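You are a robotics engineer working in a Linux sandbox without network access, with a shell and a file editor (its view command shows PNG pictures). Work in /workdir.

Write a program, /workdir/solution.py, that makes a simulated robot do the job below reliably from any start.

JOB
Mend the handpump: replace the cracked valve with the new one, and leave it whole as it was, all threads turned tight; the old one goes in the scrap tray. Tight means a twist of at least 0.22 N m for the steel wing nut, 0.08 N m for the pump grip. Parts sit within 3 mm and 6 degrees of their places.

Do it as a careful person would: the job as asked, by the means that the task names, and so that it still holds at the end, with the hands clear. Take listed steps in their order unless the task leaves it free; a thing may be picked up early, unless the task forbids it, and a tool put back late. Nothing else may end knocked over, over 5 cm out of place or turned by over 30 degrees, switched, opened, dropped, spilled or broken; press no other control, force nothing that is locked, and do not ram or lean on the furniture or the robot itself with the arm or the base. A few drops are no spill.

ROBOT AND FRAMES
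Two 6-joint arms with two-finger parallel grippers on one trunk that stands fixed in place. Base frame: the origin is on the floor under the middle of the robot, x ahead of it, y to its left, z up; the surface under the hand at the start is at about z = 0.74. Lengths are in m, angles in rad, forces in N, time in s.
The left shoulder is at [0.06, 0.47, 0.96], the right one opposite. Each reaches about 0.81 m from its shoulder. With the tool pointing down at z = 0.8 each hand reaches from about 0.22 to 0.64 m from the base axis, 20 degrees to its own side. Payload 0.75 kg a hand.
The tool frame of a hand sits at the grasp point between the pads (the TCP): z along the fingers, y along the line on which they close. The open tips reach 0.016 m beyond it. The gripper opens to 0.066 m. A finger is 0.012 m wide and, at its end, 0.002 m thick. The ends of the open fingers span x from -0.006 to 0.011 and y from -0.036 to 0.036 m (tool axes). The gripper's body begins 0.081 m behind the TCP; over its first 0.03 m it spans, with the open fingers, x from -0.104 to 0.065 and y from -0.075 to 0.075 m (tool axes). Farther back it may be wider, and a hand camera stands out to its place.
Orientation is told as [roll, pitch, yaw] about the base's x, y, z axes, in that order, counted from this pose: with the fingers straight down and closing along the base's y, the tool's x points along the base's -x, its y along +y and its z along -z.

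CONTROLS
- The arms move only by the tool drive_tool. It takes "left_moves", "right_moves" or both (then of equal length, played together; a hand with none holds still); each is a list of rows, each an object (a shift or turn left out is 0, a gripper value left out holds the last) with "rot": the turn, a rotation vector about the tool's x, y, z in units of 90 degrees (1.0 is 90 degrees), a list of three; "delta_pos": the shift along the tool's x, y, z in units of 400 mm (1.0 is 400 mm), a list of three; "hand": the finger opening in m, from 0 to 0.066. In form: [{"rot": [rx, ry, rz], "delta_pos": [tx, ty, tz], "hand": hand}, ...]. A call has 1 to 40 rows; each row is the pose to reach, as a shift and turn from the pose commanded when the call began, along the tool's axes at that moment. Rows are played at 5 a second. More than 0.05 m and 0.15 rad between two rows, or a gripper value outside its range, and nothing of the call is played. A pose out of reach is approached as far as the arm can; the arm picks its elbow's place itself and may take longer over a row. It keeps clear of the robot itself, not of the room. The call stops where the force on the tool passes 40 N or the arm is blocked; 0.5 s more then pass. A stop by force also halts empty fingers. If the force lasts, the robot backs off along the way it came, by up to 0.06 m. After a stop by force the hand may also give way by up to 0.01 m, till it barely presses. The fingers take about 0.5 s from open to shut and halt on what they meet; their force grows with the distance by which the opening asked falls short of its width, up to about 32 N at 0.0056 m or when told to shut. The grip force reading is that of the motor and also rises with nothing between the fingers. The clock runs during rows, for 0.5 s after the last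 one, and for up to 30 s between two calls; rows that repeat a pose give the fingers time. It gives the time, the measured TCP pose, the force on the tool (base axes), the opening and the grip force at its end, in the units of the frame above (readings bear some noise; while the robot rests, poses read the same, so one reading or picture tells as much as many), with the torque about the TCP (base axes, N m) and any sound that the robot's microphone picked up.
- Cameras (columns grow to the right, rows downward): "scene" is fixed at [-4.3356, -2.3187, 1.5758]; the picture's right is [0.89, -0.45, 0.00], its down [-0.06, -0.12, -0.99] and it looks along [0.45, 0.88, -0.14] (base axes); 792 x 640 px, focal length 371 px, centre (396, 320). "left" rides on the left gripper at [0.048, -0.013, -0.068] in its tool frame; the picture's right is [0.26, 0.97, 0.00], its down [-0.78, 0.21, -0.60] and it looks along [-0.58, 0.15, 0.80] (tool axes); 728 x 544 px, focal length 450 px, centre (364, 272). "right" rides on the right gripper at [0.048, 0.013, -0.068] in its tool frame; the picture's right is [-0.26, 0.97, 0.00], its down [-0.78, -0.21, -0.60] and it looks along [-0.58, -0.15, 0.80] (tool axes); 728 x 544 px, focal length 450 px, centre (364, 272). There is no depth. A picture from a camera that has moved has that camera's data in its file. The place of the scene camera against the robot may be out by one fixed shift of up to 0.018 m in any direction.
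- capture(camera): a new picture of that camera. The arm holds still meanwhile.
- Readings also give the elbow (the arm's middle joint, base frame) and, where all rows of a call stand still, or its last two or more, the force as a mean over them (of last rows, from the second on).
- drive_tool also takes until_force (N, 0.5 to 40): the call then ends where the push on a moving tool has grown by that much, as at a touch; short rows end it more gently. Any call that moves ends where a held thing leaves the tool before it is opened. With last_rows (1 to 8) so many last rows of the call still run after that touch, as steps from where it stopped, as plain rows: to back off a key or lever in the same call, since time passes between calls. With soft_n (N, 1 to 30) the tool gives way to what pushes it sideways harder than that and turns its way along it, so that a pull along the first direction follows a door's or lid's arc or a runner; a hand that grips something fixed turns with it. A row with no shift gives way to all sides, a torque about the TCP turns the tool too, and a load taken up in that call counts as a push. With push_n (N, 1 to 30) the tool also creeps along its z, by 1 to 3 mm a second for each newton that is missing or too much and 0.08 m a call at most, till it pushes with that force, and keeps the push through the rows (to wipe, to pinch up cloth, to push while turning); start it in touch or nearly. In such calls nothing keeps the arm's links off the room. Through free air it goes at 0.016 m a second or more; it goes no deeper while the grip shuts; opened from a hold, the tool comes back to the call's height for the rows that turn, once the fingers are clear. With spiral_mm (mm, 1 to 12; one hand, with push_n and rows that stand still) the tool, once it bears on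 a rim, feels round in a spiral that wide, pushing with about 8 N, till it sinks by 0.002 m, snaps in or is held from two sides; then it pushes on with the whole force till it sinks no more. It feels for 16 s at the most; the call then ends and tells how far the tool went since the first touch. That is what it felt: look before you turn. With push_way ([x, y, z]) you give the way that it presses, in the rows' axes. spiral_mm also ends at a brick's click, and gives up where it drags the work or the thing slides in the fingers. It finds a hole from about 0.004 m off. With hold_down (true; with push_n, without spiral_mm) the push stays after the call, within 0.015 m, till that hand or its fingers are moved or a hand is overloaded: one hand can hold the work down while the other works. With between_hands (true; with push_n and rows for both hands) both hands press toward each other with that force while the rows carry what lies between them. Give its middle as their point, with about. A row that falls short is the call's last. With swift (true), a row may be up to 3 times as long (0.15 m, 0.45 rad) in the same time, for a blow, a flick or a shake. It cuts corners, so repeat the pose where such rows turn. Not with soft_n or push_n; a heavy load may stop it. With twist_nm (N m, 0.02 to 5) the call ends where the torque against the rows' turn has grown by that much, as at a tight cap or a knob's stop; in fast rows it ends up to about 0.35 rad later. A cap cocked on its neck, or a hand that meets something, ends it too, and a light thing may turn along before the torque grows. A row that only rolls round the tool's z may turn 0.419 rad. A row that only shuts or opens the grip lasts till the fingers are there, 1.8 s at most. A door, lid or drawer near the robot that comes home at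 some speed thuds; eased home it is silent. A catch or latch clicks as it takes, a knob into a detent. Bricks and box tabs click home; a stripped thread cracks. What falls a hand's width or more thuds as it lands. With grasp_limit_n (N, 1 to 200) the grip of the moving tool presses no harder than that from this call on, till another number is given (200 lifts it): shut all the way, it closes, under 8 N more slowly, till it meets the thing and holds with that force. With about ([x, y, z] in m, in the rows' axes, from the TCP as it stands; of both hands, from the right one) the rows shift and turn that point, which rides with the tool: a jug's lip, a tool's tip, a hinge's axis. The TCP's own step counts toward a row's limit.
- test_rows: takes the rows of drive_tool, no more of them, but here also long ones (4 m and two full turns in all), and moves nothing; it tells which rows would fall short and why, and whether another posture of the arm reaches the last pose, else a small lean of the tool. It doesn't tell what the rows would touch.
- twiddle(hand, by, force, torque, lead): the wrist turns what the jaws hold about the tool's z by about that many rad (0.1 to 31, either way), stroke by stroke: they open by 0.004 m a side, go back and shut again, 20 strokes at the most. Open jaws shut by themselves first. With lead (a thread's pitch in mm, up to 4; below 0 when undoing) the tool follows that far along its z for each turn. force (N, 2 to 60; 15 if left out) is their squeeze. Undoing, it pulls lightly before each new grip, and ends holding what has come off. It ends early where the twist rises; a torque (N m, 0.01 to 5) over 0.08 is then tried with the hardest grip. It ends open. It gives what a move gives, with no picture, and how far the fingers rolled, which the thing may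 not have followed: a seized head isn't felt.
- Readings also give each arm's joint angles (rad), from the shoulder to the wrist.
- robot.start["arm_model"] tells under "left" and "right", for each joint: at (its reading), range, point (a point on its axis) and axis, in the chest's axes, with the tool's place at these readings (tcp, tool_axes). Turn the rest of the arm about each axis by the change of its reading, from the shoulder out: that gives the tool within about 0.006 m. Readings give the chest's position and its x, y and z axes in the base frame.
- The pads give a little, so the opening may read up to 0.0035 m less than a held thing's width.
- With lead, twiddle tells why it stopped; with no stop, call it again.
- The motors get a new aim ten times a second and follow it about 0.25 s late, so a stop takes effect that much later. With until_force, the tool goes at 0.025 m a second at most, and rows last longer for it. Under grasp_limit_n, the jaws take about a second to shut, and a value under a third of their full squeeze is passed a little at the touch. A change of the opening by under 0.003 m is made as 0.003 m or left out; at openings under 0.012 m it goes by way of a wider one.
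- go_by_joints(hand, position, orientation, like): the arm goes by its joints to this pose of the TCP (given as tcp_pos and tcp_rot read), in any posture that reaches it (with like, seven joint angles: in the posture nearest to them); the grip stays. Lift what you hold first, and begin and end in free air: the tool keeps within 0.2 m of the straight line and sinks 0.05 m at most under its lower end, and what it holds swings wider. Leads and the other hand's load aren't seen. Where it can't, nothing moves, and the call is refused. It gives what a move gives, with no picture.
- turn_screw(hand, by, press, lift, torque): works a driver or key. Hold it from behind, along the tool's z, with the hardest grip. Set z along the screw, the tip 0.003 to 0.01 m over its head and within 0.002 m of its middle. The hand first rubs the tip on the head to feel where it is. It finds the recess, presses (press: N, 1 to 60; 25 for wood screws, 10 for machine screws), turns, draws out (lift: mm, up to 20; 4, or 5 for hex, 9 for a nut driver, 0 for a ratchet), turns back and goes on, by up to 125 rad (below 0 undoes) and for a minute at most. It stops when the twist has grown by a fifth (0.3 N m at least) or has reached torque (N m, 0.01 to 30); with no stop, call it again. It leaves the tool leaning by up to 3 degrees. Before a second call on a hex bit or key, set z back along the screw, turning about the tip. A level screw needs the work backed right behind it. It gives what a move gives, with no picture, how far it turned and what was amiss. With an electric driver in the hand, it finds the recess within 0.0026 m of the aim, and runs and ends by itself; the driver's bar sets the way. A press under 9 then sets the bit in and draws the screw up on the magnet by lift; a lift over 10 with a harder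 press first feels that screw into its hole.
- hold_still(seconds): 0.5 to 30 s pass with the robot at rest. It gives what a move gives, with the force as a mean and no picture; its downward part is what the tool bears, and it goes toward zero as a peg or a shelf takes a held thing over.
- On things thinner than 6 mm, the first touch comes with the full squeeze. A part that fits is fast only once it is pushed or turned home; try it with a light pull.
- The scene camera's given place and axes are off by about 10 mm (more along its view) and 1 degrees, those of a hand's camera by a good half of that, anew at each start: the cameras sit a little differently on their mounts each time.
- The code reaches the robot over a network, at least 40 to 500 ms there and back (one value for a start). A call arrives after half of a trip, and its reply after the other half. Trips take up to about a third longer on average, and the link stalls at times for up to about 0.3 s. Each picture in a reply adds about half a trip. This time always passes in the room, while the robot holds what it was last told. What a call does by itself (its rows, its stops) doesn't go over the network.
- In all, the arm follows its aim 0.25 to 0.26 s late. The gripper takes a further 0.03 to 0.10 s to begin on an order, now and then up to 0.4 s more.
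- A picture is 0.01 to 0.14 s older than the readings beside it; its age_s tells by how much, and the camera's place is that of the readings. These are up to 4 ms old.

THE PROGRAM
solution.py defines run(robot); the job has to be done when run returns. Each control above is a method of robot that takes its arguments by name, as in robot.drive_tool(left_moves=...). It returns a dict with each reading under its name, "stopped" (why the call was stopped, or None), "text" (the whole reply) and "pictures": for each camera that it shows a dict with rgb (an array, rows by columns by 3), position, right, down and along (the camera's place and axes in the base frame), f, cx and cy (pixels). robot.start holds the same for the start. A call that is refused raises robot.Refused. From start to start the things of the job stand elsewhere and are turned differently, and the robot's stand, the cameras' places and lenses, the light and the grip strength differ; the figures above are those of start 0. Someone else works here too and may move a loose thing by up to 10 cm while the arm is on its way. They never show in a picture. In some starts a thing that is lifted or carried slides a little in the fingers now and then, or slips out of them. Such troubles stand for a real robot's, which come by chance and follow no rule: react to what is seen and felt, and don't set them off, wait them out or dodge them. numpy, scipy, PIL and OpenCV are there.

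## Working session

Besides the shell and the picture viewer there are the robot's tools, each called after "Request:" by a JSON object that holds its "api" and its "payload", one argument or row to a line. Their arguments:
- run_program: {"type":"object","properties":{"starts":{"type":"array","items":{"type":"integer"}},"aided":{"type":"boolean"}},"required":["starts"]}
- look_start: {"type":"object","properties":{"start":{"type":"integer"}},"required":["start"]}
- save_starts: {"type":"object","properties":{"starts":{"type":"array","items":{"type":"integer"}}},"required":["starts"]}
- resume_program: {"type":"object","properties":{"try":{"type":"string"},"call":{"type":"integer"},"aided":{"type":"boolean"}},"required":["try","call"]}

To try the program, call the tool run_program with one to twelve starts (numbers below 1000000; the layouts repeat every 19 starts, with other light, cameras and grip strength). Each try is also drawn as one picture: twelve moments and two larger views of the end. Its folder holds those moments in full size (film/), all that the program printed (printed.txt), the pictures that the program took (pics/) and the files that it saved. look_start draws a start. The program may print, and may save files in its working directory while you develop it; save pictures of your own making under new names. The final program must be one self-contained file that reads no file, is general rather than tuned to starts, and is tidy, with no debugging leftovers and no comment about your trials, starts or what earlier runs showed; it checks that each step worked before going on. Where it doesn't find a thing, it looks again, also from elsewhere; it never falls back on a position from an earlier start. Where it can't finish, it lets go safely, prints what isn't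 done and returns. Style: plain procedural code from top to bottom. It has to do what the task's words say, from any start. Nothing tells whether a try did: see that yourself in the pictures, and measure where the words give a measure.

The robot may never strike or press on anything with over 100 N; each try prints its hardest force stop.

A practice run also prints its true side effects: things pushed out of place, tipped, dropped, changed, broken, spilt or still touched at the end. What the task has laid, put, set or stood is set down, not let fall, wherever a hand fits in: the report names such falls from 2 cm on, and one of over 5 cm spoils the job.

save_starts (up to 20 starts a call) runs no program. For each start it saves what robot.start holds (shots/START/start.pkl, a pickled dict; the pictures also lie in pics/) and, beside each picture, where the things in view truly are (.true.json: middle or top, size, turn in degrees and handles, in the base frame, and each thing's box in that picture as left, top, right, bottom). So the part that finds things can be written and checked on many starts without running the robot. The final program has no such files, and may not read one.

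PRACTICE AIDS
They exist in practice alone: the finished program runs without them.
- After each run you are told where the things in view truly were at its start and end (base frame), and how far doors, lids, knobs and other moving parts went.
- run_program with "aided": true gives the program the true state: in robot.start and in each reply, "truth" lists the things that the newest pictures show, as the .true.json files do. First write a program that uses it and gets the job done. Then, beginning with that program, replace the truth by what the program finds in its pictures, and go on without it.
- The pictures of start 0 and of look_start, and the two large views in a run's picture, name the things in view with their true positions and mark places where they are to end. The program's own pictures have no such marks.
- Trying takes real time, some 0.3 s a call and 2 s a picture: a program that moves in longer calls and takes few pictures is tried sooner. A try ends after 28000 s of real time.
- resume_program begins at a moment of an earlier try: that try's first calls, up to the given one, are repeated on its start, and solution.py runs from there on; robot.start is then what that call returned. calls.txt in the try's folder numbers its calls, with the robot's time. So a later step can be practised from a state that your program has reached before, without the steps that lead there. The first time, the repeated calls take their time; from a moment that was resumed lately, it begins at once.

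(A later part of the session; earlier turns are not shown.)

```bash
cd /workdir; cat dev/p45_paths.py dev/p50_calib.py
```

```text
# ---------------------------------------------------------------- keeping clear of things

def hand_solids(arm, gap):
    """What the hand takes up, in the tool's frame."""
    side = np.sign(arm["mount"][1, 3])
    solids = [block((-0.029, -0.076, -0.105), (0.027, 0.076, -0.081), "black"),
              block((0.02, 0.013 * side - 0.012, -0.088), (0.065, 0.013 * side + 0.012, -0.065), "black"),
              block((-0.104, -0.023, -0.135), (-0.055, 0.023, -0.09), "black"),
              block((-0.055, -0.02, -0.14), (0.025, 0.02, -0.1), "black"),
              drum((0, 0, -0.22), (0, 0, -0.14), 0.044, "black")]
    for way in (-1, 1):
        ys = sorted([way * (gap / 2 + 0.004), way * (gap / 2 + 0.03)])
        solids += [finger_piece(gap, way, 0.0, 0.062), block((-0.029, ys[0], -0.081), (0.03, ys[1], -0.0455), "black")]
    return solids


def new_thing(solids, at=None):
    return dict(solids=solids, skin=skin(solids), at=at, holder=None, in_hand=None)


def place_of(thing):
    """A thing's pose, or None if it is not known."""
    return hand_at(thing["holder"]) @ thing["in_hand"] if thing["holder"] else thing["at"]


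def note_place(thing, at):
    if thing["holder"]:
        thing["in_hand"] = inverse(hand_at(thing["holder"])) @ at
    else:
        thing["at"] = at


def hand_over(thing, arm):
    """Note that the thing is now held by this arm, or by none."""
    at = place_of(thing)
    thing["holder"] = arm
    note_place(thing, at)


def held_by(arm):
    return [thing for thing in arm["things"].values() if thing["holder"] is arm]


def clearance_test(arm, gap, without=()):
    """A function that tells how much room the forearm, the hand and its load have at given joint angles."""
    other = arm["other"]
    cloud = np.vstack([apply(hand_at(other), skin(hand_solids(other, other["gap"]), 0.02))] +
                      [apply(place_of(thing), thing["skin"]) for name, thing in arm["things"].items()
                       if place_of(thing) is not None and thing["holder"] is not arm and name not in without])
    solids = hand_solids(arm, gap)
    for thing in held_by(arm):
        solids += moved(thing["solids"], thing["in_hand"])
    corners, tall = skin(solids, 0.05), cloud[cloud[:, 2] > 0.08][::3]

    def room(joints):
        tool, points, _ = chain(arm, joints + arm["offsets"])
        hand = arm["base"] @ tool
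        local = apply(inverse(hand), cloud)
        near = ((local > corners.min(0) - 0.03) & (local < corners.max(0) + 0.03)).all(1)
        heights = apply(hand, corners)[:, 2]
        forearm = [drum(*apply(arm["base"], points[2:4]), 0.04, "black")]
        return min(0.03, distance_to(solids, local[near]), distance_to(forearm, tall),
                   heights[corners[:, 2] < -0.04].min(), heights.min() + 0.015)

    return room


def raised(arm, hand, height):
    """Joint angles for the pose at another height, drawn in towards the shoulder as far as need be."""
    inward = -np.array([np.cos(bearing(arm, hand[:3, 3])), np.sin(bearing(arm, hand[:3, 3])), 0])
    for back in np.arange(0, 0.2, 0.01):
        joints = joints_for(arm, pose((height - hand[2, 3]) * UP + back * inward) @ hand)
        if joints is not None:
            return joints
    return None


def rows_between(arm, start, end):
    """A smooth run of joint angles from one posture to another."""
    marks = [hand_at(arm, start + share * (end - start)) for share in np.linspace(0, 1, 5)]
    shift, angle = 4 * np.max([apart(a, b) for a, b in zip(marks, marks[1:])], axis=0)
    count = int(np.ceil(max(shift / 0.03, angle / 0.105, np.abs(end - start).max() / 0.16)))
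    return [start + share * (end - start) for share in eased(count)] if np.abs(end - start).max() > 1e-4 else []


def route(arm, goal, without):
    """The way to a posture: straight if there is room, else up, across and down."""
    start, room = arm["joints"], clearance_test(arm, max(arm["gap"], 0.0 if held_by(arm) else arm["grip"]), without)
    ends = hand_at(arm, start), hand_at(arm, goal)
    rooms = room(start), room(goal)
    top, best = max(end[2, 3] for end in ends), (-np.inf, None)
    for height in [None] + list(top + np.array([0.0, 0.03, 0.06, 0.1, 0.15, 0.2, 0.26])):
        marks = [start] + ([] if height is None else [raised(arm, end, height) for end in ends]) + [goal]
        if any(mark is None for mark in marks):
            continue
        path = [row for a, b in zip(marks, marks[1:]) for row in rows_between(arm, a, b)]
        worst = 1.0
        for joints in [a + share * (b - a) for a, b in zip([start] + path, path) for share in (0.5, 1.0)]:
            hand = hand_at(arm, joints)
            needed = min([0.02] + [there - 0.003 + 0.12 * apart(hand, end)[0] for there, end in zip(rooms, ends)])
            worst = min(worst, room(joints) - needed)
            if worst < min(best[0], 0):
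                break
        if worst >= 0:
            return path
        best = max(best, (worst, path), key=lambda option: option[0])
    note("tight route", best[0], rooms)  #dev
    if best[0] < -0.012:
        raise Trouble(f"no free way for the {arm['side']} arm")
    return best[1]


def go(arm, hand, without=()):
    """Go to a pose, round whatever stands in the way."""
    for _ in range(2):
        if send(arm, follow(arm, route(arm, reach_for(arm, hand), without))):
            return
    raise Trouble(f"the {arm['side']} arm was stopped on its way")


def ease_of(arm, joints):
    """Above zero where the joints keep well within their ranges."""
    return min((joints - JOINT_LOW - [0, 0, 0.12, 0, 0, 0]).min(), (JOINT_HIGH - joints).min(), joints[4] - 0.3)


def best_of(arm, options, gap, without=(), wanted=0.012):
    """Of options (cost, hand poses, ...), the best one whose poses are all in reach and clear of things.

    Its cost is raised for lack of room. None if there is no such option.
    """
    room, best = clearance_test(arm, gap, without), None
    for option in sorted(options, key=lambda option: option[0]):
        if best and option[0] >= best[0]:
            break
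        postures = [joints_for(arm, hand) for hand in option[1]]
        ease = min(-1 if joints is None else ease_of(arm, joints) for joints in postures)
        least = min(room(joints) for joints in postures) if ease > 0 else 0
        cost = option[0] + 100 * max(wanted - least, 0) + 2 * max(0.15 - ease, 0)
        if least > 0.001 and (not best or cost < best[0]):
            best = (cost,) + option[1:]
    return best


# ---------------------------------------------------------------- looking, and learning the arms' errors

def look(arm):
    """A new picture from the hand's camera, with where the joints and the fingers are."""
    picture = arm["robot"].capture(camera=arm["side"])["pictures"][arm["side"]]
    arm["joints"] = refined(arm, arm["joints"], given_camera(picture) @ inverse(arm["given_mount"]), 0.02)
    view = prepare(picture)
    view.update(joints=arm["joints"], gap=arm["gap"], camera=hand_at(arm) @ arm["mount"])
    keep(arm, view)  #dev
    return view


def scenery(arm, view, without=()):
    """Whatever else is known, as something that can hide a thing or lie behind it."""
    other = arm["other"]
    solids = BENCH + moved(fingers(view["gap"]), view["camera"] @ inverse(arm["mount"]), HIDES)
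    if np.linalg.norm(hand_at(other)[:2, 3]) < 0.3:
        solids += moved(hand_solids(other, other["gap"]), hand_at(other), HIDES)
    for name, thing in arm["things"].items():
        if name not in without and place_of(thing) is not None:
            solids += moved(thing["solids"], place_of(thing), HIDES)
    return solids


def learn_mount(arm, views):
    """Find the camera's place on the hand from the fingers in its pictures. Tells in how many it did."""
    nominal, results = arm["mount"], []
    for view in views:
        for start in [nominal] + results:
            motion, share, count, _ = fit(view, fingers(view["gap"]), start, start[:3, 3], [0.01] * 3 + [0.006] * 3,
                                          reaches=(60, 30, 12, 5, 3))
            note("mount", share, count, (inverse(motion) @ start - nominal)[:3, 3] * 1000)  #dev
            if share > 0.8 and count > 100:
                results.append(inverse(motion) @ start)
                break
    if results:
        arm["mount"] = pose(np.mean(results, axis=0)[:3, 3], Rotation.from_matrix(np.array(results)[:, :3, :3]).mean().as_matrix())
    return len(results)


def blue_of(view):
    return view["tint"][..., 0] > 0.08


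def aim_by_blue(view, solids, camera, hiding):
    """Turn the camera so that the model's blue covers the picture's. Returns it and how well the two agree."""
    cell, margin = 8, 14
    wide = dict(view, centre=view["centre"] + margin * cell, size=view["size"] + 2 * margin * cell)
    model = stuff_map(wide, solids, camera, cell) == STUFFS.index("blue")
    free = np.isin(stuff_map(view, hiding, camera, cell), [STUFFS.index("room"), STUFFS.index("wood")])
    seen = cv2.resize(blue_of(view).astype(np.float32), free.shape[::-1], interpolation=cv2.INTER_AREA)
    score = cv2.matchTemplate(model.astype(np.float32), ((2 * seen - 1) * free).astype(np.float32), cv2.TM_CCORR)
    shift = (np.array(np.unravel_index(score.argmax(), score.shape))[::-1] - margin) * cell
    rays = rays_through(view, camera, [view["centre"], view["centre"] + shift])
    return pose(camera[:3, 3], turn(np.cross(*rays)) @ camera[:3, :3]), score.max() / max(model.sum(), 1)


def sight_pump(arm, view, rough=False, names=("base",)):
    """Fit these parts of the pump in a picture and, if they fit, learn the camera's place and the arm's errors."""
    solids = sum((moved(arm["things"][name]["solids"], place_of(arm["things"][name])) for name in names), [])
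    if rough:
        view["camera"] = aim_by_blue(view, solids, view["camera"], scenery(arm, view, arm["things"]))[0]
    motion, share, count, covariance = fit(
        view, solids, view["camera"], view["camera"][:3, 3], [0.1] * 3 + [0.02] * 3 if rough else [0.02] * 3 + [0.004] * 3,
        (24, 16, 8, 4, 3) if rough else (8, 4, 3), scenery(arm, view, names))
    camera = inverse(motion) @ view["camera"]
    note("sight", round(share, 2), count, "off", (camera - hand_at(arm) @ arm["mount"])[:3, 3] * 1000, np.degrees(apart(camera, hand_at(arm) @ arm["mount"])[1]).round(2))  #dev
    if share < 0.6 or count < 120:
        view["camera"] = hand_at(arm, view["joints"]) @ arm["mount"]
        return False
    _, points, axes = chain(arm, view["joints"])
    place = apply(inverse(arm["base"]), camera[:3, 3])
    rates = np.vstack([arm["base"][:3, :3] @ axes.T, arm["base"][:3, :3] @ np.cross(axes, place - points).T])
    covariance = 2 * covariance + 0.0005 ** 2 * rates @ rates.T + np.diag([0.0005 ** 2] * 3 + [0.0001 ** 2] * 3)
    arm["sightings"].append((view["joints"], camera, np.linalg.inv(np.linalg.cholesky(covariance))))
    learn_errors(arm)
    view["camera"] = camera
    return True


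def learn_errors(arm):
    """Fit the joints' offsets and the base's place to all sightings of the pump."""
    first = arm.setdefault("first_base", arm["base"])
    mount = arm.setdefault("first_mount", arm["mount"])
    pivot = apply(first, arm["shoulder"])
    spread = np.r_[np.radians([1, 0.6, 0.6, 4, 2, 4]), np.radians([0.5, 0.5]), arm["base_spread"], 0.01,
                   np.radians([0.1] * 3), [0.0002] * 3]

    def install(values):
        values = values * spread
        arm["offsets"] = values[:6]
        arm["base"] = about(pivot, values[6:9], values[9:12]) @ first
        arm["mount"] = about((0, 0, 0), values[12:15], values[15:]) @ mount

    def misses(values):
        install(values)
        out = [values]
        for joints, camera, weight in arm["sightings"]:
            model = hand_at(arm, joints) @ arm["mount"]
            miss = weight @ np.r_[turn_vector(model[:3, :3] @ camera[:3, :3].T), (model - camera)[:3, 3]]
            out.append(miss / (1 + miss @ miss / 25) ** 0.25)
        return np.concatenate(out)

    arm["errors"] = least_squares(misses, arm.get("errors", np.zeros(len(spread))), max_nfev=12, xtol=1e-4).x
    install(arm["errors"])


def watching(arm, target, axes, distance):
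    """The hand's pose that has the target near the middle of its picture, a little away from the fingers."""
    return pose(target - axes @ apply(arm["mount"], distance * unit([0, -0.1, 1])), axes)


def look_at(arm, target, distance, lean=0.0, swing=0.0, spin=0.0):
    """Take a picture of a place, as nearly as can be with this lean and swung this far round it."""
    target, options = np.asarray(target, float), []
    wanted = bearing(arm, target) + swing
    hiding = [solid for thing in arm["things"].values() if thing["holder"] is None and thing["at"] is not None
              for solid in moved(thing["solids"], thing["at"])]
    for farther in (1.0, 1.2, 1.5):
        for more in np.radians(np.arange(-30, 61, 10)):
            for aside in np.radians(np.arange(-105, 106, 15)):
                hand = watching(arm, target, tool_axes(wanted + aside, lean + more, spin), distance * farther)
                options.append((abs(more) + 0.4 * abs(aside) + 1.5 * (farther - 1), [hand]))
    eyes = np.array([apply(option[1][0], arm["mount"][:3, 3]) for option in options])
    start = target + 0.1 * unit(eyes - target)
    blocked = [cast(hiding, a, unit(b - a)[None])[1][0] >= 0 if option[0] < 1.0 else True
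               for a, b, option in zip(start, eyes, options)]
    best = best_of(arm, [(cost + 0.8 * hidden, hands) for (cost, hands), hidden in zip(options, blocked)], OPEN, wanted=0.025)
    if best is None:
        return None
    if not held_by(arm):
        arm["grip"] = OPEN
    go(arm, best[1][0])
    return look(arm)
```

```bash
cd /workdir; cat dev/p60_things.py dev/p65_carry.py
```

```text
# ---------------------------------------------------------------- finding things

STANDING = [0.004, 0.004, 0.1, 0.004, 0.004, 0.0005]  # how far a fit may turn and shift a thing that stands level
IN_FINGERS = [0.08, 0.08, 0.05, 0.003, 0.003, 0.002]
ANY_WAY = [0.1, 0.1, 0.1, 0.005, 0.005, 0.005]


def spun(angle, place=(0, 0, 0)):
    return pose(place, turn([0, 0, angle]))


def yaw_of(frame):
    return heading(frame[:3, 0])


def refit(arm, view, name, at, spread, reaches=(10, 5, 3), without=()):
    """Fit a thing that is about at this pose. Returns its pose and the share of its edges that match."""
    solids, behind = arm["things"][name]["solids"], scenery(arm, view, [name, *without])
    pivot = apply(at, arm["things"][name]["skin"].mean(0))
    motion, share, count, _ = fit(view, moved(solids, at), view["camera"], pivot, spread, reaches, behind, 3.0)
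    miss = tint_miss(view, moved(solids, motion @ at), view["camera"], behind)
    note("refit", name, round(share, 2), count, round(float(miss), 2), (motion @ at)[:3, 3] * 1000, "yaw", np.degrees(yaw_of(motion @ at)).round(1), "moved", (motion @ at - at)[:3, 3] * 1000, np.degrees(turn_vector(motion[:3, :3])))  #dev
    return motion @ at, share * (count > 45 and miss < 0.25)


def best_fit(arm, view, name, guesses, spread, reaches=(10, 5, 3), least=0.6, without=()):
    """Note where a thing is, if it fits the picture from one of the guesses. Tells whether it does."""
    at, share = None, 0.0
    for guess in guesses:
        if share < 0.75:
            at, share = max((at, share), refit(arm, view, name, guess, spread, reaches, without), key=lambda r: r[1])
    if share >= least:
        note_place(arm["things"][name], at)
    return share >= least


def open_bench(arm, view, without):
    """The pixels that no known thing takes up."""
    cells = stuff_map(view, scenery(arm, view, without), view["camera"], 8) == STUFFS.index("wood")
    cells = cv2.erode(cells.astype(np.uint8), np.ones((2, 2), np.uint8))
    return cv2.resize(cells, tuple(int(n) for n in view["size"]), interpolation=cv2.INTER_NEAREST)


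def tray_guesses(arm, view):
    """Poses of grey patches on the bench that have the size of the tray."""
    usable = open_bench(arm, view, ["tray"])
    tint = view["tint"][..., 0]
    grey = (tint > np.percentile(tint[usable > 0], 30) + 0.11) & (usable > 0)
    cell, corner = 0.002, view["camera"][:3, 3] * [1, 1, 0] + [-0.6, -0.6, 0.02]
    grid = corner + cell * np.dstack(np.meshgrid(np.arange(600), np.arange(600)) + (np.zeros((600, 600)),))
    plan = cv2.remap(grey.astype(np.uint8), project(view, view["camera"], grid).clip(-9, 9999).astype(np.float32), None,
                     cv2.INTER_NEAREST)
    plan = cv2.morphologyEx(cv2.morphologyEx(plan, cv2.MORPH_OPEN, np.ones((3, 3))), cv2.MORPH_CLOSE, np.ones((7, 7)))
    guesses = []
    for outline in cv2.findContours(plan, cv2.RETR_EXTERNAL, cv2.CHAIN_APPROX_SIMPLE)[0]:
        middle, sides, angle = cv2.minAreaRect(outline)
        if 0.085 < cell * min(sides) < 0.15 and 0.11 < cell * max(sides) < 0.18:
            guesses += [spun(np.radians(angle + more), [*(corner[:2] + cell * np.array(middle)), 0]) for more in (0, 90)]
    return guesses


def spot(arm, view, name, middle, radius):
    """Look for a thing that stands on the bench within this far of a place. Tells whether it is found."""
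    thing = arm["things"][name]
    known = [] if thing["at"] is None else [spun(yaw_of(thing["at"]), thing["at"][:3, 3] * [1, 1, 0])]
    spread = STANDING[:5] + [arm["height_doubt"]]
    if best_fit(arm, view, name, known, spread, least=0.68):
        return True
    if name == "tray":
        return best_fit(arm, view, name, tray_guesses(arm, view), spread, (20, 10, 5, 3))
    yaws = np.radians(np.arange(0, 180, 12)) if name in NUTS else [yaw_of(known[0]) if known else 0.0]
    guesses = likely_places(view, thing["solids"], view["camera"], [spun(yaw) for yaw in yaws], np.asarray(middle), radius,
                            open_bench(arm, view, [name]))
    return best_fit(arm, view, name, guesses, spread, (6, 4, 3), least=0.62)


def bench_places(arm):
    """Places from which to search the part of the bench that the two arms can reach, the nearest first."""
    places = [apply(arm["base"], [x, y, BENCH_HEIGHT]) * [1, 1, 0] for x in (0.35, 0.56) for y in (-0.2, 0.0, 0.2, 0.4)]
    shoulder = apply(arm["base"], arm["shoulder"])
    return [place for place in places if np.linalg.norm((place - shoulder)[:2]) < 0.68]


def find(arm, name, near=None):
    """Find a thing on the bench: round about where it should be, then with both arms all over the bench."""
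    thing = arm["things"][name]
    near = thing["at"][:3, 3] if near is None and thing["at"] is not None else near
    plan = [] if near is None else [(arm, near * [1, 1, 0], swing) for swing in (0.0, 0.9, -0.9)]
    for swing in (0.0, 0.8):
        plan += [(one, place, swing) for one in (arm, arm["other"]) for place in bench_places(one) if not held_by(one)]
    for looker, place, swing in plan:
        make_way(looker["other"])
        view = look_at(looker, place, 0.28, -0.15, swing)
        if view and spot(looker, view, name, place, 0.2):
            make_way(arm["other"])
            return
        thing["at"] = None
    raise Trouble(f"the {name} is not to be found")


def make_way(arm):
    """Draw the arm back to its own side."""
    left = np.sign(arm["shoulder"][1])
    rest = arm["base"] @ pose([0.3, 0.47 * left, 1.1], tool_axes(0, 0))
    if apart(hand_at(arm), rest)[0] > 0.03:
        go(arm, rest)


# ---------------------------------------------------------------- carrying the small parts

LEANS = np.radians([0, 7, 14, 21, 28, 35, 42])
HOVER = 0.045


class Slipped(Trouble):
    """A thing is not in the fingers, or not as it should be."""


def grasps_of(name, lean):
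    """The hand's poses, in a part's own frame, from which it can be taken with this lean."""
    azimuths = [90, -90] if name in NUTS else np.arange(-180, 180, 10)
    height = GRIPS[name]["height"] + 0.004 * np.sin(lean)
    return [tips_at(height * UP, tool_axes(np.radians(azimuth), lean)) for azimuth in azimuths]


def awkwardness(arm, hand):
    """A cost for leaning the hand and for turning it away from the arm's own direction."""
    return np.arccos(np.clip(-hand[2, 2], -1, 1)) + 0.1 * abs(wrap(heading(-hand[:3, 0]) - bearing(arm, hand[:3, 3])))


def above(frame, height):
    return pose(height * UP) @ frame


def ways_to_take(arm, name, at, leans, without=()):
    """The best way to take a part at a pose: (cost, [hand, hand above it]), or None. Leans come with their costs."""
    last = arm["things"][name].get("grasp")
    options = [(cost + awkwardness(arm, at @ grasp) + (0 if last is None else 0.3 * (apart(grasp, last)[1] > 0.1)),
                [at @ grasp, above(at @ grasp, HOVER)]) for lean, cost in leans.items() for grasp in grasps_of(name, lean)]
    return best_of(arm, options, GRIPS[name]["opening"], [name, *without])


def leans_for(arm, name, place, without=()):
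    """The leans with which a part can be set down at a place, with their costs."""
    leans = {}
    for lean in LEANS:
        turns = np.radians(np.arange(0, 180, 15)) if name in NUTS else [0.0]
        ways = [ways_to_take(arm, name, spun(yaw, place), {lean: 0.0}, without) for yaw in turns]
        if any(ways):
            leans[lean] = min(way[0] for way in ways if way) - lean
    return leans


def holds(arm, name):
    return abs(arm["gap"] - GRIPS[name]["width"]) < 0.004


def check_hold(arm, name):
    if not holds(arm, name):
        hand_over(arm["things"][name], None)
        raise Slipped(f"the {name} slipped out of the fingers")


def take(arm, name, leans, see, without=()):
    """Pick a part up. `see(view)` notes where it is in a picture, and tells whether it could."""
    thing = arm["things"][name]
    for _ in range(3):
        way = ways_to_take(arm, name, thing["at"], leans, without)
        if way is None:
            raise Trouble(f"the {arm['side']} hand cannot get at the {name}")
        grasp, before = inverse(thing["at"]) @ way[1][0], thing["at"]
        arm["grip"] = GRIPS[name]["opening"]
        go(arm, way[1][1])
        if not see(look(arm)):
            raise Slipped(f"the {name} is not where it was")
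        if apart(before, thing["at"])[0] < 0.008 and (name not in NUTS or apart(before, thing["at"])[1] < 0.2):
            break
    hand = (thing["at"] if name in NUTS else pose(thing["at"][:3, 3], before[:3, :3])) @ grasp
    glide(arm, hand, 0.003, glide(arm, above(hand, 0.008), 0.01))
    set_grip(arm, 0.0)
    thing["grasp"] = grasp
    hand_over(thing, arm)
    thing["in_hand"][1, 3] = inverse(grasp)[1, 3]
    if holds(arm, name):
        glide(arm, above(hand, 0.03), 0.008)
    if not holds(arm, name):
        set_grip(arm, GRIPS[name]["opening"], 1)
        glide(arm, above(hand, HOVER), 0.015)
    check_hold(arm, name)


def see_in_hand(arm, name, view):
    """Measure how a part sits in the fingers."""
    check_hold(arm, name)
    at = place_of(arm["things"][name])
    guesses = [at] + [about(hand_at(arm)[:3, 3], way * 0.25 * hand_at(arm)[:3, 1]) @ at for way in (-1, 1)]
    return best_fit(arm, view, name, guesses, IN_FINGERS, (16, 8, 4, 3), least=0.5)


def bring_over(arm, name, place, height, without=(), yaws=None):
    """Carry a held part, upright, to a height above a place. Returns the pose that it is to have there."""
    thing = arm["things"][name]
    yaws = yaws or {yaw: 0.0 for yaw in np.radians(np.arange(-180, 180, 10))}
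    hands = {yaw: spun(yaw, place) @ inverse(thing["in_hand"]) for yaw in yaws}
    way = best_of(arm, [(yaws[yaw] + awkwardness(arm, hand), [above(hand, max(height, 0.014)), above(hand, HOVER)], yaw)
                        for yaw, hand in hands.items()], arm["gap"] + 0.012, without)
    if way is None:
        raise Slipped(f"the {name} cannot be put there as it is held")
    go(arm, above(hands[way[2]], height), without)
    check_hold(arm, name)
    return spun(way[2], place)


def let_go(arm, name):
    set_grip(arm, GRIPS[name]["opening"])
    hand_over(arm["things"][name], None)
    glide(arm, above(hand_at(arm), HOVER), 0.012)


def set_down(arm, name, place, without=()):
    """Stand a held part on the bench, or on the tray's floor."""
    thing = arm["things"][name]
    at = bring_over(arm, name, place, HOVER, without)
    see_in_hand(arm, name, look(arm))
    hand = at @ inverse(thing["in_hand"])
    glide(arm, above(hand, -0.001), 0.003, glide(arm, above(hand, 0.008), 0.01))
    let_go(arm, name)
    thing["at"] = spun(yaw_of(thing["at"]), [*thing["at"][:2, 3], place[2]])


def fit_in(arm, name, place, rim, seen, without=(), yaws=None):
    """Lower a held part into a narrow place. It sits `rim` higher if it misses. `seen` are the pump's parts in view."""
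    thing = arm["things"][name]
    at = bring_over(arm, name, place, rim + 0.012, without, yaws)
    for aside in [(0, 0), (0, 0), (1, 0), (-1, 0), (0, 1), (0, -1), (1.5, 1.5), (-1.5, -1.5), (1.5, -1.5), (-1.5, 1.5)]:
        view = look(arm)
        sight_pump(arm, view, names=seen)
        see_in_hand(arm, name, view)
        hand = pose([aside[0] / 1000, aside[1] / 1000, 0]) @ at @ inverse(thing["in_hand"])
        lead = glide(arm, above(hand, rim + 0.006), 0.003)
        for height in (0.003, 0.001):
            lead = glide(arm, above(hand, rim + height), 0.002, lead)
        glide(arm, above(hand, rim - 0.005), 0.002, lead)
        note("in", name, place_of(thing)[:3, 3] * 1000)  #dev
        if place_of(thing)[2, 3] < place[2] + rim - 0.002:
            glide(arm, above(hand, -0.0005), 0.003, lead)
            let_go(arm, name)
            thing["at"] = at
            return
        glide(arm, above(hand, rim + 0.012), 0.005)
    raise Trouble(f"the {name} does not go into its place")


def free_place(arms, name, wanted):
    """The place on the bench nearest to the wanted one that is clear of all things and in easy reach of the arms."""
    arm = arms[0]
    cloud = np.vstack([apply(place_of(thing), thing["skin"])[::5, :2] for other, thing in arm["things"].items()
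                       if other != name and place_of(thing) is not None])
    steps = np.arange(-0.2, 0.201, 0.01)
    for shift in sorted(np.dstack(np.meshgrid(steps, steps)).reshape(-1, 2), key=np.linalg.norm):
        place = np.array([*(wanted[:2] + shift), 0.0])
        world = apply(inverse(arm["base"]), place)
        reaches = [np.linalg.norm((world - one["shoulder"])[:2]) for one in arms]
        if (world[0] > 0.27 and 0.23 < min(reaches) and max(reaches) < 0.57 and np.linalg.norm(place) > 0.15
                and not (place[1] > 0.09 and place[0] > -0.16) and np.linalg.norm(cloud - place[:2], axis=1).min() > 0.06):
            return place
    raise Trouble(f"there is no room on the bench for the {name}")
```

```bash
cd /workdir; cat dev/p70_nuts.py dev/p72_stack.py dev/dev_hooks.py dev/x4.py
```

```text
# ---------------------------------------------------------------- the wing nuts
# The half open fingers work a nut like a fork: down on either side of its wings, round, up and back.

PITCH = 0.00125
FREE_HEIGHT = 0.007  # how far a nut has risen when its thread has run out
FORK_GAP = 0.026
FORK_PLAY = np.radians(50)  # how far the fork turns before it meets the wings
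ROLL_LIMIT = 2.85


def rod_of(name):
    return np.array([0.0, NUTS[name], COVER_TOP])


def fork_at(name, axes, height):
    return pose(rod_of(name) + (0.016 + height) * UP - (FINGER_END - 0.008) * axes[:, 2], axes)


def rolled(joints, roll):
    return np.r_[joints[:5], roll]


def fork_axes(arm, name):
    """The hand's axes, as upright as reach and the pump's grip allow, for working a nut all the way round."""
    room, best = clearance_test(arm, FORK_GAP, [name, "cover", "base"]), (np.inf, None)
    for lean in np.radians(np.arange(0, 25, 2)):
        for aside in np.radians(np.arange(-90, 91, 15)) if lean else [0.0]:
            axes = tool_axes(bearing(arm, rod_of(name)) + aside, lean)
            postures = [joints_for(arm, fork_at(name, axes, height)) for height in (0.0, 0.03)]
            if lean < best[0] and all(joints is not None and ease_of(arm, joints) > 0 for joints in postures):
                least = min(room(rolled(postures[0], roll)) for roll in np.linspace(-3, 3, 19))
                cost = lean + 40 * max(0.006 - least, 0) + max(0.15 - ease_of(arm, postures[1]), 0)
                best = min(best, (cost, axes), key=lambda option: option[0])
    note("fork", name, best[0], None if best[1] is None else (np.degrees(np.arccos(-best[1][2, 2])), np.degrees(heading(-best[1][:, 0]))))  #dev
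    if best[1] is None:
        raise Trouble(f"the hand cannot get at the {name}")
    return best[1]


def see_on_rod(arm, name, view):
    """Note a nut's height and turn on its rod. Tells whether it is there."""
    thing = arm["things"][name]
    spread = [0.01, 0.01, 0.2, 0.0007, 0.0007, 0.001]
    if thing["at"] is not None and best_fit(arm, view, name, [spun(yaw_of(thing["at"]), [0, NUTS[name], thing["at"][2, 3]])], spread):
        return True
    rests = [spun(yaw, (COVER_TOP + height) * UP) for yaw in np.radians(np.arange(0, 180, 12)) for height in (0.001, 0.006)]
    guesses = likely_places(view, thing["solids"], view["camera"], rests, rod_of(name), 0.001, 1.0)
    return best_fit(arm, view, name, guesses, spread, (6, 4, 3), least=0.5)


def risen(arm, name):
    return arm["things"][name]["at"][2, 3] - COVER_TOP


def raise_fork(arm, name, axes, roll=None):
    """Bring the fork over a nut, clear of its wings."""
    joints = reach_for(arm, fork_at(name, axes, risen(arm, name) + 0.022))
    arm["grip"] = FORK_GAP
    if apart(hand_at(arm, rolled(arm["joints"], joints[5])), hand_at(arm, joints))[0] > 0.03:
        go(arm, hand_at(arm, joints))
    else:
        send(arm, follow(arm, [rolled(joints, arm["joints"][5] - 0.12 * arm.get("pressing", 0))] * 2))
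    arm["pressing"] = 0
    if roll is not None:
        send(arm, follow(arm, [rolled(joints, roll)]))


def stroke(arm, name, axes, angle, step=0.41, **options):
    """Turn a nut by half a turn at most (anticlockwise above zero). Ends pressing on it; returns how far it turned."""
    thing, way = arm["things"][name], np.sign(angle)
    low, high = (reach_for(arm, fork_at(name, axes, risen(arm, name) + more)) for more in (0.0, 0.02))
    across = low[5] + wrap(yaw_of(thing["at"]) + np.pi / 2 - yaw_of(hand_at(arm, low)), np.pi)
    starts = [start for start in across + np.pi * np.arange(-2, 3) if abs(start) < ROLL_LIMIT]
    start = min(starts, key=lambda roll: max(way * roll + FORK_PLAY + abs(angle) - ROLL_LIMIT, 0) + 0.01 * abs(roll - arm["joints"][5]))
    end = np.clip(start + way * FORK_PLAY + angle, -ROLL_LIMIT, ROLL_LIMIT)
    now = arm["joints"][5] - 0.12 * arm.get("pressing", 0)
    back = [rolled(high, roll) for roll in np.linspace(now, start, 2 + int(abs(now - start) / 0.41))]
    touch = start + way * (FORK_PLAY - 0.2)
    path = back + [rolled(low, roll) for roll in (start, (start + touch) / 2, touch)]
    turning = [rolled(low, roll) for roll in np.linspace(touch, end, 2 + int(abs(end - touch) / step))[1:]]
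    if options:
        done = send(arm, follow(arm, path)) and send(arm, follow(arm, turning), **options)
    else:
        done = send(arm, follow(arm, path + turning))
    arm["pressing"] = way
    turned = way * max(way * (arm["joints"][5] - start) - FORK_PLAY, 0)
    height = np.clip(risen(arm, name) + PITCH * turned / (2 * np.pi), 0, FREE_HEIGHT)
    thing["at"] = spun(yaw_of(thing["at"]) + turned, rod_of(name) + height * UP)
    note("stroke", name, np.degrees(turned).round(), "height", height * 1000, "twist", twist_of(arm), done)  #dev
    return turned


def twist_of(arm):
    """The torque with which the hand turns what it presses on."""
    return abs(arm["torque"] @ chain(arm, arm["joints"])[0][:3, 2])


def check_nut(arm, name, axes):
    """Look at a nut from above the fork."""
    for swing in (None, 0.6, -0.6):
        if swing is None:
            raise_fork(arm, name, axes)
        view = look(arm) if swing is None else look_at(arm, rod_of(name), 0.18, 0.0, swing)
        if view:
            sight_pump(arm, view, names=ASSEMBLED)
            if see_on_rod(arm, name, view):
                return
    raise Slipped(f"the {name} is not on its rod")


def unscrew(arm, name):
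    """Run a nut off its thread, and leave its wings so that the hand can take it."""
    axes = fork_axes(arm, name)
    check_nut(arm, name, axes)
    for _ in range(5):
        left_to_turn = 2 * np.pi * (FREE_HEIGHT - risen(arm, name)) / PITCH + np.pi
        while left_to_turn > 0.5:
            turned = stroke(arm, name, axes, np.pi, 0.2 if risen(arm, name) < 0.0004 else 0.41)
            left_to_turn -= max(turned, 0.5)
        check_nut(arm, name, axes)
        if risen(arm, name) > FREE_HEIGHT - 0.001:
            break
    leans = {lean: 0.0 for lean in LEANS}
    at = arm["things"][name]["at"]
    ways = {more: ways_to_take(arm, name, at @ spun(more), leans, ["base", "cover"]) for more in np.radians(np.arange(0, 180, 15))}
    left_to_turn = min(ways, key=lambda more: ways[more][0] + 0.1 * (more > 0) if ways[more] else np.inf)
    for _ in range(3):
        if left_to_turn > 0.1:
            left_to_turn -= stroke(arm, name, axes, left_to_turn)
    raise_fork(arm, name, axes)


# ---------------------------------------------------------------- the pump's upper part
# Barrel, head, cover and plunger are lifted as one stack, by the barrel and from the side.

STACKED = ("barrel", "cover", "grip")
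ASSEMBLED = ("base",) + STACKED
SIDE_GRASP = pose([0, 0, 0.095], tool_axes(np.radians(-80), np.radians(75))) @ pose([0, 0, -0.005])
BARREL_WIDTH = 0.0565
PLUNGER_DROP = 0.018  # how far the plunger sinks once it is off the cage
LIFTED = 0.152  # the barrel's foot is then above the rods
ON_BENCH = -SEAT_FLOOR


def backed(hand, distance):
    """A side grasp's pose, drawn back level."""
    return pose(-distance * unit(hand[:3, 2] * [1, 1, 0]) + 0.05 * distance * UP) @ hand


def stack_park(arm):
    """The pose on the bench at which the stack can be left."""
    options = []
    for x in np.arange(-0.1, 0.07, 0.02):
        for y in (0.23, 0.25, 0.27):
            for yaw in np.radians([0, 10, 20, 30, 40]):
                at = spun(yaw, [x, y, ON_BENCH])
                hand = at @ SIDE_GRASP
                options.append((0.5 * yaw + abs(x) + 3 * y, [above(hand, 0.01), above(backed(hand, 0.12), 0.01),
                                                             above(hand, LIFTED - ON_BENCH)], at))
    best = best_of(arm, options, BARREL_WIDTH)
    if best is None:
        raise Trouble("there is no room on the bench for the pump's upper part")
    return best[2]


def see_stack(arm, view, spread):
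    """Note how barrel, cover and grip stand. Tells whether the barrel is there."""
    things = arm["things"]
    before = place_of(things["barrel"])
    if not best_fit(arm, view, "barrel", [before], spread, (12, 6, 3), least=0.5):
        return False
    motion = place_of(things["barrel"]) @ inverse(before)
    for name in ("cover", "grip"):
        note_place(things[name], motion @ place_of(things[name]))
    for name in ("cover", "grip"):
        best_fit(arm, view, name, [place_of(things[name])], [0.01, 0.01, 0.1, 0.004, 0.004, 0.001], (14, 8, 4, 3), least=0.5)
    return True


def cover_miss(things):
    """How far the cover's holes are from those of the head."""
    holes = [rod_of(name) for name in NUTS]
    return np.linalg.norm(apply(place_of(things["cover"]), holes) - apply(place_of(things["barrel"]), holes), axis=1).max()


def square_cover(arm):
    """Take the cover by one end and lay it true on the head."""
    things = arm["things"]
    at, goal = things["cover"]["at"], things["barrel"]["at"]
    grasps = [tips_at([0, y, 0.152], tool_axes(azimuth, lean)) for y in (-0.055, 0.055)
              for azimuth in (-np.pi / 2, np.pi / 2) for lean in LEANS]
    way = best_of(arm, [(awkwardness(arm, at @ grasp), [at @ grasp, above(at @ grasp, HOVER), goal @ grasp], grasp)
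                        for grasp in grasps], 0.062, ["cover", "barrel", "base"], wanted=0.006)
    if way is None:
        raise Trouble("the hand cannot get at the cover")
    arm["grip"] = 0.062
    go(arm, way[1][1])
    glide(arm, way[1][0], 0.008)
    set_grip(arm, 0.0)
    hand = goal @ inverse(at) @ pose(at[:3, 0] * ((hand_at(arm) - way[1][0])[:3, 3] @ -at[:3, 0])) @ pose(hand_at(arm)[:3, 3], way[1][0][:3, :3])
    riding = max(apply(at, rod_of(name))[2] for name in NUTS) - apply(goal, COVER_TOP * UP)[2]
    lead = glide(arm, above(hand, max(riding, 0.0) + 0.001), 0.002)
    lead = glide(arm, above(hand, max(riding, 0.0) + 0.0005), 0.002, lead)
    glide(arm, hand, 0.003, lead)
    set_grip(arm, 0.062)
    things["cover"]["at"] = goal
    glide(arm, above(hand, HOVER), 0.012)


def grasp_stack(arm):
    things = arm["things"]
    hand = things["barrel"]["at"] @ SIDE_GRASP
    arm["grip"] = OPEN
    go(arm, above(backed(hand, 0.12), 0.01))
    lead = glide(arm, backed(hand, 0.05), 0.012)
    glide(arm, hand, 0.005, lead)
    set_grip(arm, 0.0)
    for name in STACKED:
        hand_over(things[name], arm)
    check_stack(arm)
    arm["load"] = 1.0


def check_stack(arm):
    if abs(arm["gap"] - BARREL_WIDTH) > 0.004:
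        for name in STACKED:
            hand_over(arm["things"][name], None)
        arm["load"] = 0.0
        raise Slipped("the barrel is not in the fingers")


def move_stack(arm, at, step, lead=None):
    """Take the held stack to a pose, slowly enough for the loose cover to stay put."""
    lead = glide(arm, at @ inverse(arm["things"]["barrel"]["in_hand"]), step, lead)
    check_stack(arm)
    return lead


def release_stack(arm, at):
    """Let the stack down the last bit to where it is to stand, and draw the hand back."""
    things = arm["things"]
    lead = move_stack(arm, above(at, 0.004), 0.004)
    arm["load"] = 0.0
    hand = pose([*hand_at(arm)[:2, 3], (at @ inverse(things["barrel"]["in_hand"]))[2, 3]], hand_at(arm)[:3, :3])
    glide(arm, hand, 0.002)
    set_grip(arm, OPEN)
    for name in STACKED:
        hand_over(things[name], None)
    motion = spun(yaw_of(things["barrel"]["at"]), [*things["barrel"]["at"][:2, 3], at[2, 3]]) @ inverse(things["barrel"]["at"])
    for name in STACKED:
        things[name]["at"] = motion @ things[name]["at"]
    glide(arm, backed(hand, 0.05), 0.008)
    glide(arm, above(backed(hand, 0.12), 0.01), 0.015)


def lift_off_stack(arm):
    things = arm["things"]
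    park = stack_park(arm)
    grasp_stack(arm)
    move_stack(arm, pose(0.06 * UP), 0.005)
    things["grip"]["in_hand"] = things["grip"]["in_hand"] @ pose(-PLUNGER_DROP * UP)
    move_stack(arm, pose(LIFTED * UP), 0.008)
    move_stack(arm, above(park, LIFTED - ON_BENCH), 0.005)
    move_stack(arm, above(park, 0.012), 0.01)
    release_stack(arm, park)


def check_parked_stack(arm):
    """Find the stack on the bench, and see that its cover lies true."""
    things = arm["things"]
    for swing in (0.0, 0.5, -0.5, 0.0, 0.9, -0.9):
        view = look_at(arm, apply(things["barrel"]["at"], 0.13 * UP), 0.24, 0.1, swing)
        if view and see_stack(arm, view, STANDING):
            note("cover miss", cover_miss(things))  #dev
            if cover_miss(things) < 0.001:
                return
            square_cover(arm)


def watch_stack(arm):
    """Have the other arm's camera measure how the held stack hangs over the rods."""
    other = arm["other"]
    view = look(other)
    return (sight_pump(other, view, names=("base", "cage")) or sight_pump(other, view, True, ("base", "cage"))) and see_stack(other, view, ANY_WAY)


def put_back_stack(arm):
    things, other = arm["things"], arm["other"]
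    check_parked_stack(arm)
    view = look_at(other, 0.12 * UP, 0.3, 0.45)
    sight_pump(other, view, True, ("base", "cage"))
    park = things["barrel"]["at"]
    grasp_stack(arm)
    move_stack(arm, above(park, 0.02), 0.005)
    move_stack(arm, above(park, LIFTED - ON_BENCH), 0.01)
    move_stack(arm, pose(LIFTED * UP), 0.005)
    lead = move_stack(arm, pose(0.07 * UP), 0.008)
    for height in (0.06, 0.053, 0.049):
        watch_stack(arm)
        note("stack", place_of(things["barrel"])[:3, 3] * 1000, np.degrees(turn_vector(place_of(things["barrel"])[:3, :3])), cover_miss(things))  #dev
        lead = move_stack(arm, pose(height * UP), 0.002, lead)
    watch_stack(arm)
    note("stack", place_of(things["barrel"])[:3, 3] * 1000, np.degrees(turn_vector(place_of(things["barrel"])[:3, :3])), cover_miss(things))  #dev
    for height in (0.04, 0.028, 0.016):
        move_stack(arm, pose(height * UP), 0.002, lead)
        watch_stack(arm)
        if place_of(things["barrel"])[2, 3] > height + 0.004:
            raise Trouble("the pump's upper part does not go down the rods")
    things["grip"]["in_hand"] = things["grip"]["in_hand"] @ pose(PLUNGER_DROP * UP)
    release_stack(arm, np.eye(4))
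    watch_stack(arm)


import pickle, time, io
np.set_printoptions(precision=2, suppress=True, linewidth=220)
_LOG = open("log.txt", "w")
_N = [0, 0]
def note(*a):
    print(*a, file=_LOG, flush=True)
def trace(arm, n):
    r = arm["reply"]; h = hand_at(arm)
    extra = [l for l in r["text"].split("\n") if not l.startswith(("left_", "right_", "chest", "time", "stops so far", "left joints", "right joints"))]
    note(f"   . {arm['side'][0]} t={r['time_s']} n={n} p={h[:3,3]*1000} gap={arm['gap']*1000:.1f} F={arm['force']} T={arm['torque']} lag={np.degrees(arm['aim']-arm['joints'])}", r["stopped"] or "", extra or "")
def _dump(arm, name, light):
    class P(pickle.Pickler):
        def persistent_id(self, o):
            if o is arm["robot"]: return "robot"
            if isinstance(o, dict) and "text" in o and "stopped" in o: return "reply"
            if light and any(o is t["skin"] for t in arm["things"].values()): return "skin"
    with open(name, "wb") as f: P(f).dump(arm)
def _load(name, robot=None):
    class U(pickle.Unpickler):
        def persistent_load(self, k): return robot if k == "robot" else None
    return U(open(name, "rb")).load()
def keep(arm, view):
    _N[0] += 1
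    _dump(arm, f"view{_N[0]:03d}.pkl", True)
    note(f"picture {_N[0]} {arm['side']} t={arm['reply']['time_s']}")
    for t in _N[1] or []:
        if "centre" in t and "crusher" not in t["name"]:
            note("      TRUTH", t["name"], t["centre"], "yaw", t["yaw"], "tilt", t["tilt"], t["foot_top_z"])
def spy(robot):
    cap = robot.capture
    def capture(**k):
        r = cap(**k); _N[1] = r.get("truth"); return r
    robot.capture = capture
def checkpoint(left, k):
    t = max(left["reply"]["time_s"], left["other"]["reply"]["time_s"])
    left["step"] = k
    _dump(left, f"state{k:02d}.pkl", False); note(f"===== checkpoint {k} t={t}")
def restore(robot, name):
    left = _load(name, robot); r = robot.hold_still(seconds=0.5)
    for a in (left, left["other"]): read(a, r)
    return left, left["other"]
def setup4(robot):
    T={'base':new_thing(BASE,np.eye(4)),'cage':new_thing(CAGE,spun(np.radians(50),[-.202,.16,0])),'left nut':new_thing(NUT,pose([-.131,.099,0],turn([0,0,1.57]))),'right nut':new_thing(NUT,pose([-.12,.016,0],turn([0,0,1.2]))),
       'old valve':new_thing(OLD_VALVE,pose([-.11,-.14,0])),'new valve':new_thing(NEW_VALVE,pose([-.194,-.251,0])),'tray':new_thing(TRAY)}
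    at=pose([.021,.221,-.035],turn([0,0,.37]))
    T.update(barrel=new_thing(BARREL+HEAD,at),cover=new_thing(COVER,at),grip=new_thing(PLUNGER,above(at,-.018)))
    L=pickle.load(open('/workdir/runs/019_start4/L.pkl','rb')); R=pickle.load(open('/workdir/runs/007_start4/R.pkl','rb'))
    r=robot.hold_still(seconds=.5)
    for a in (L,R):
        a.update(robot=robot,things=T,base_spread=np.array([.17,.1,.1]),height_doubt=.0005 if a is L else .002); read(a,r)
        a['given_mount']=inverse(chain(a,a['joints'])[0])@given_camera(robot.capture(camera=a['side'])['pictures'][a['side']])
        anchor(a)
    L['other'],R['other']=R,L
    R['base']=L['base'].copy(); R['base_spread']=np.array([.03,.01,.01])
    return L,R
def run(robot):
    spy(robot)
    L,R=setup4(robot); T=L['things']
    v=[look(R)]; set_grip(R,.04); v.append(look(R)); set_grip(R,OPEN); learn_mount(R,v)
    SEAT=np.array([0,0,SEAT_FLOOR])
    take(L,'new valve',leans_for(L,'new valve',SEAT,['base']),lambda view: spot(L,view,'new valve',T['new valve']['at'][:3,3],.05))
    fit_in(L,'new valve',SEAT,.01,['base'])
    take(L,'cage',leans_for(L,'cage',SEAT+.005*UP,['new valve']),lambda view: spot(L,view,'cage',T['cage']['at'][:3,3],.05))
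    fit_in(L,'cage',SEAT+.005*UP,.005,['base'],['new valve'],{y:abs(y) for y in np.radians(np.arange(-180,180,10))})
    checkpoint(L,1)
    put_back_stack(L)
    checkpoint(L,2)
```

Request:
{"api": "resume_program", "payload": {
  "try": "019_start4",
  "call": 262,
  "aided": true
}}

```text
start 4: the program crashed; ended at 621 s after 81 calls; force stops 0; side effects: lp barrel is still touched; lp cover is still touched; picture: runs/021_start4/film.png
truly, at the start (base frame, m): new valve middle [0.296, 0.049, 0.751], turned 68.0 degrees; pump barrel middle [0.49, 0.3, 0.82], turned -90.0 degrees; spout head middle [0.467, 0.3, 0.875], turned -90.0 degrees; pump cover middle [0.49, 0.3, 0.903], turned -90.0 degrees; steel wing nut middle [0.49, 0.36, 0.913], turned -90.0 degrees; steel wing nut middle [0.49, 0.24, 0.913], turned -90.0 degrees; pump grip middle [0.49, 0.3, 0.948], turned -90.0 degrees
truly, at the end (base frame, m): new valve middle [0.491, 0.301, 0.787], turned 78.0 degrees; valve cage middle [0.491, 0.3, 0.794], turned -91.0 degrees; pump barrel middle [0.493, 0.301, 0.863], turned -91.0 degrees; spout head middle [0.469, 0.301, 0.919], turned -89.0 degrees; pump cover middle [0.493, 0.302, 0.947], turned -89.0 degrees; steel wing nut middle [0.359, 0.399, 0.751], turned 0.0 degrees; steel wing nut middle [0.37, 0.316, 0.751], turned 158.0 degrees; pump grip middle [0.492, 0.303, 0.974], turned -87.0 degrees; cracked valve middle [0.38, 0.16, 0.751], turned -78.0 degrees; scrap tray middle [0.534, 0.034, 0.755], turned 171.0 degrees
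Traceback (most recent call last):
  File "solution.py", line 1639, in run
    put_back_stack(L)
    ~~~~~~~~~~~~~~^^^
  File "solution.py", line 1568, in put_back_stack
    raise Trouble("the pump's upper part does not go down the rods")
<run_path>.Trouble: the pump's upper part does not go down the rods
```

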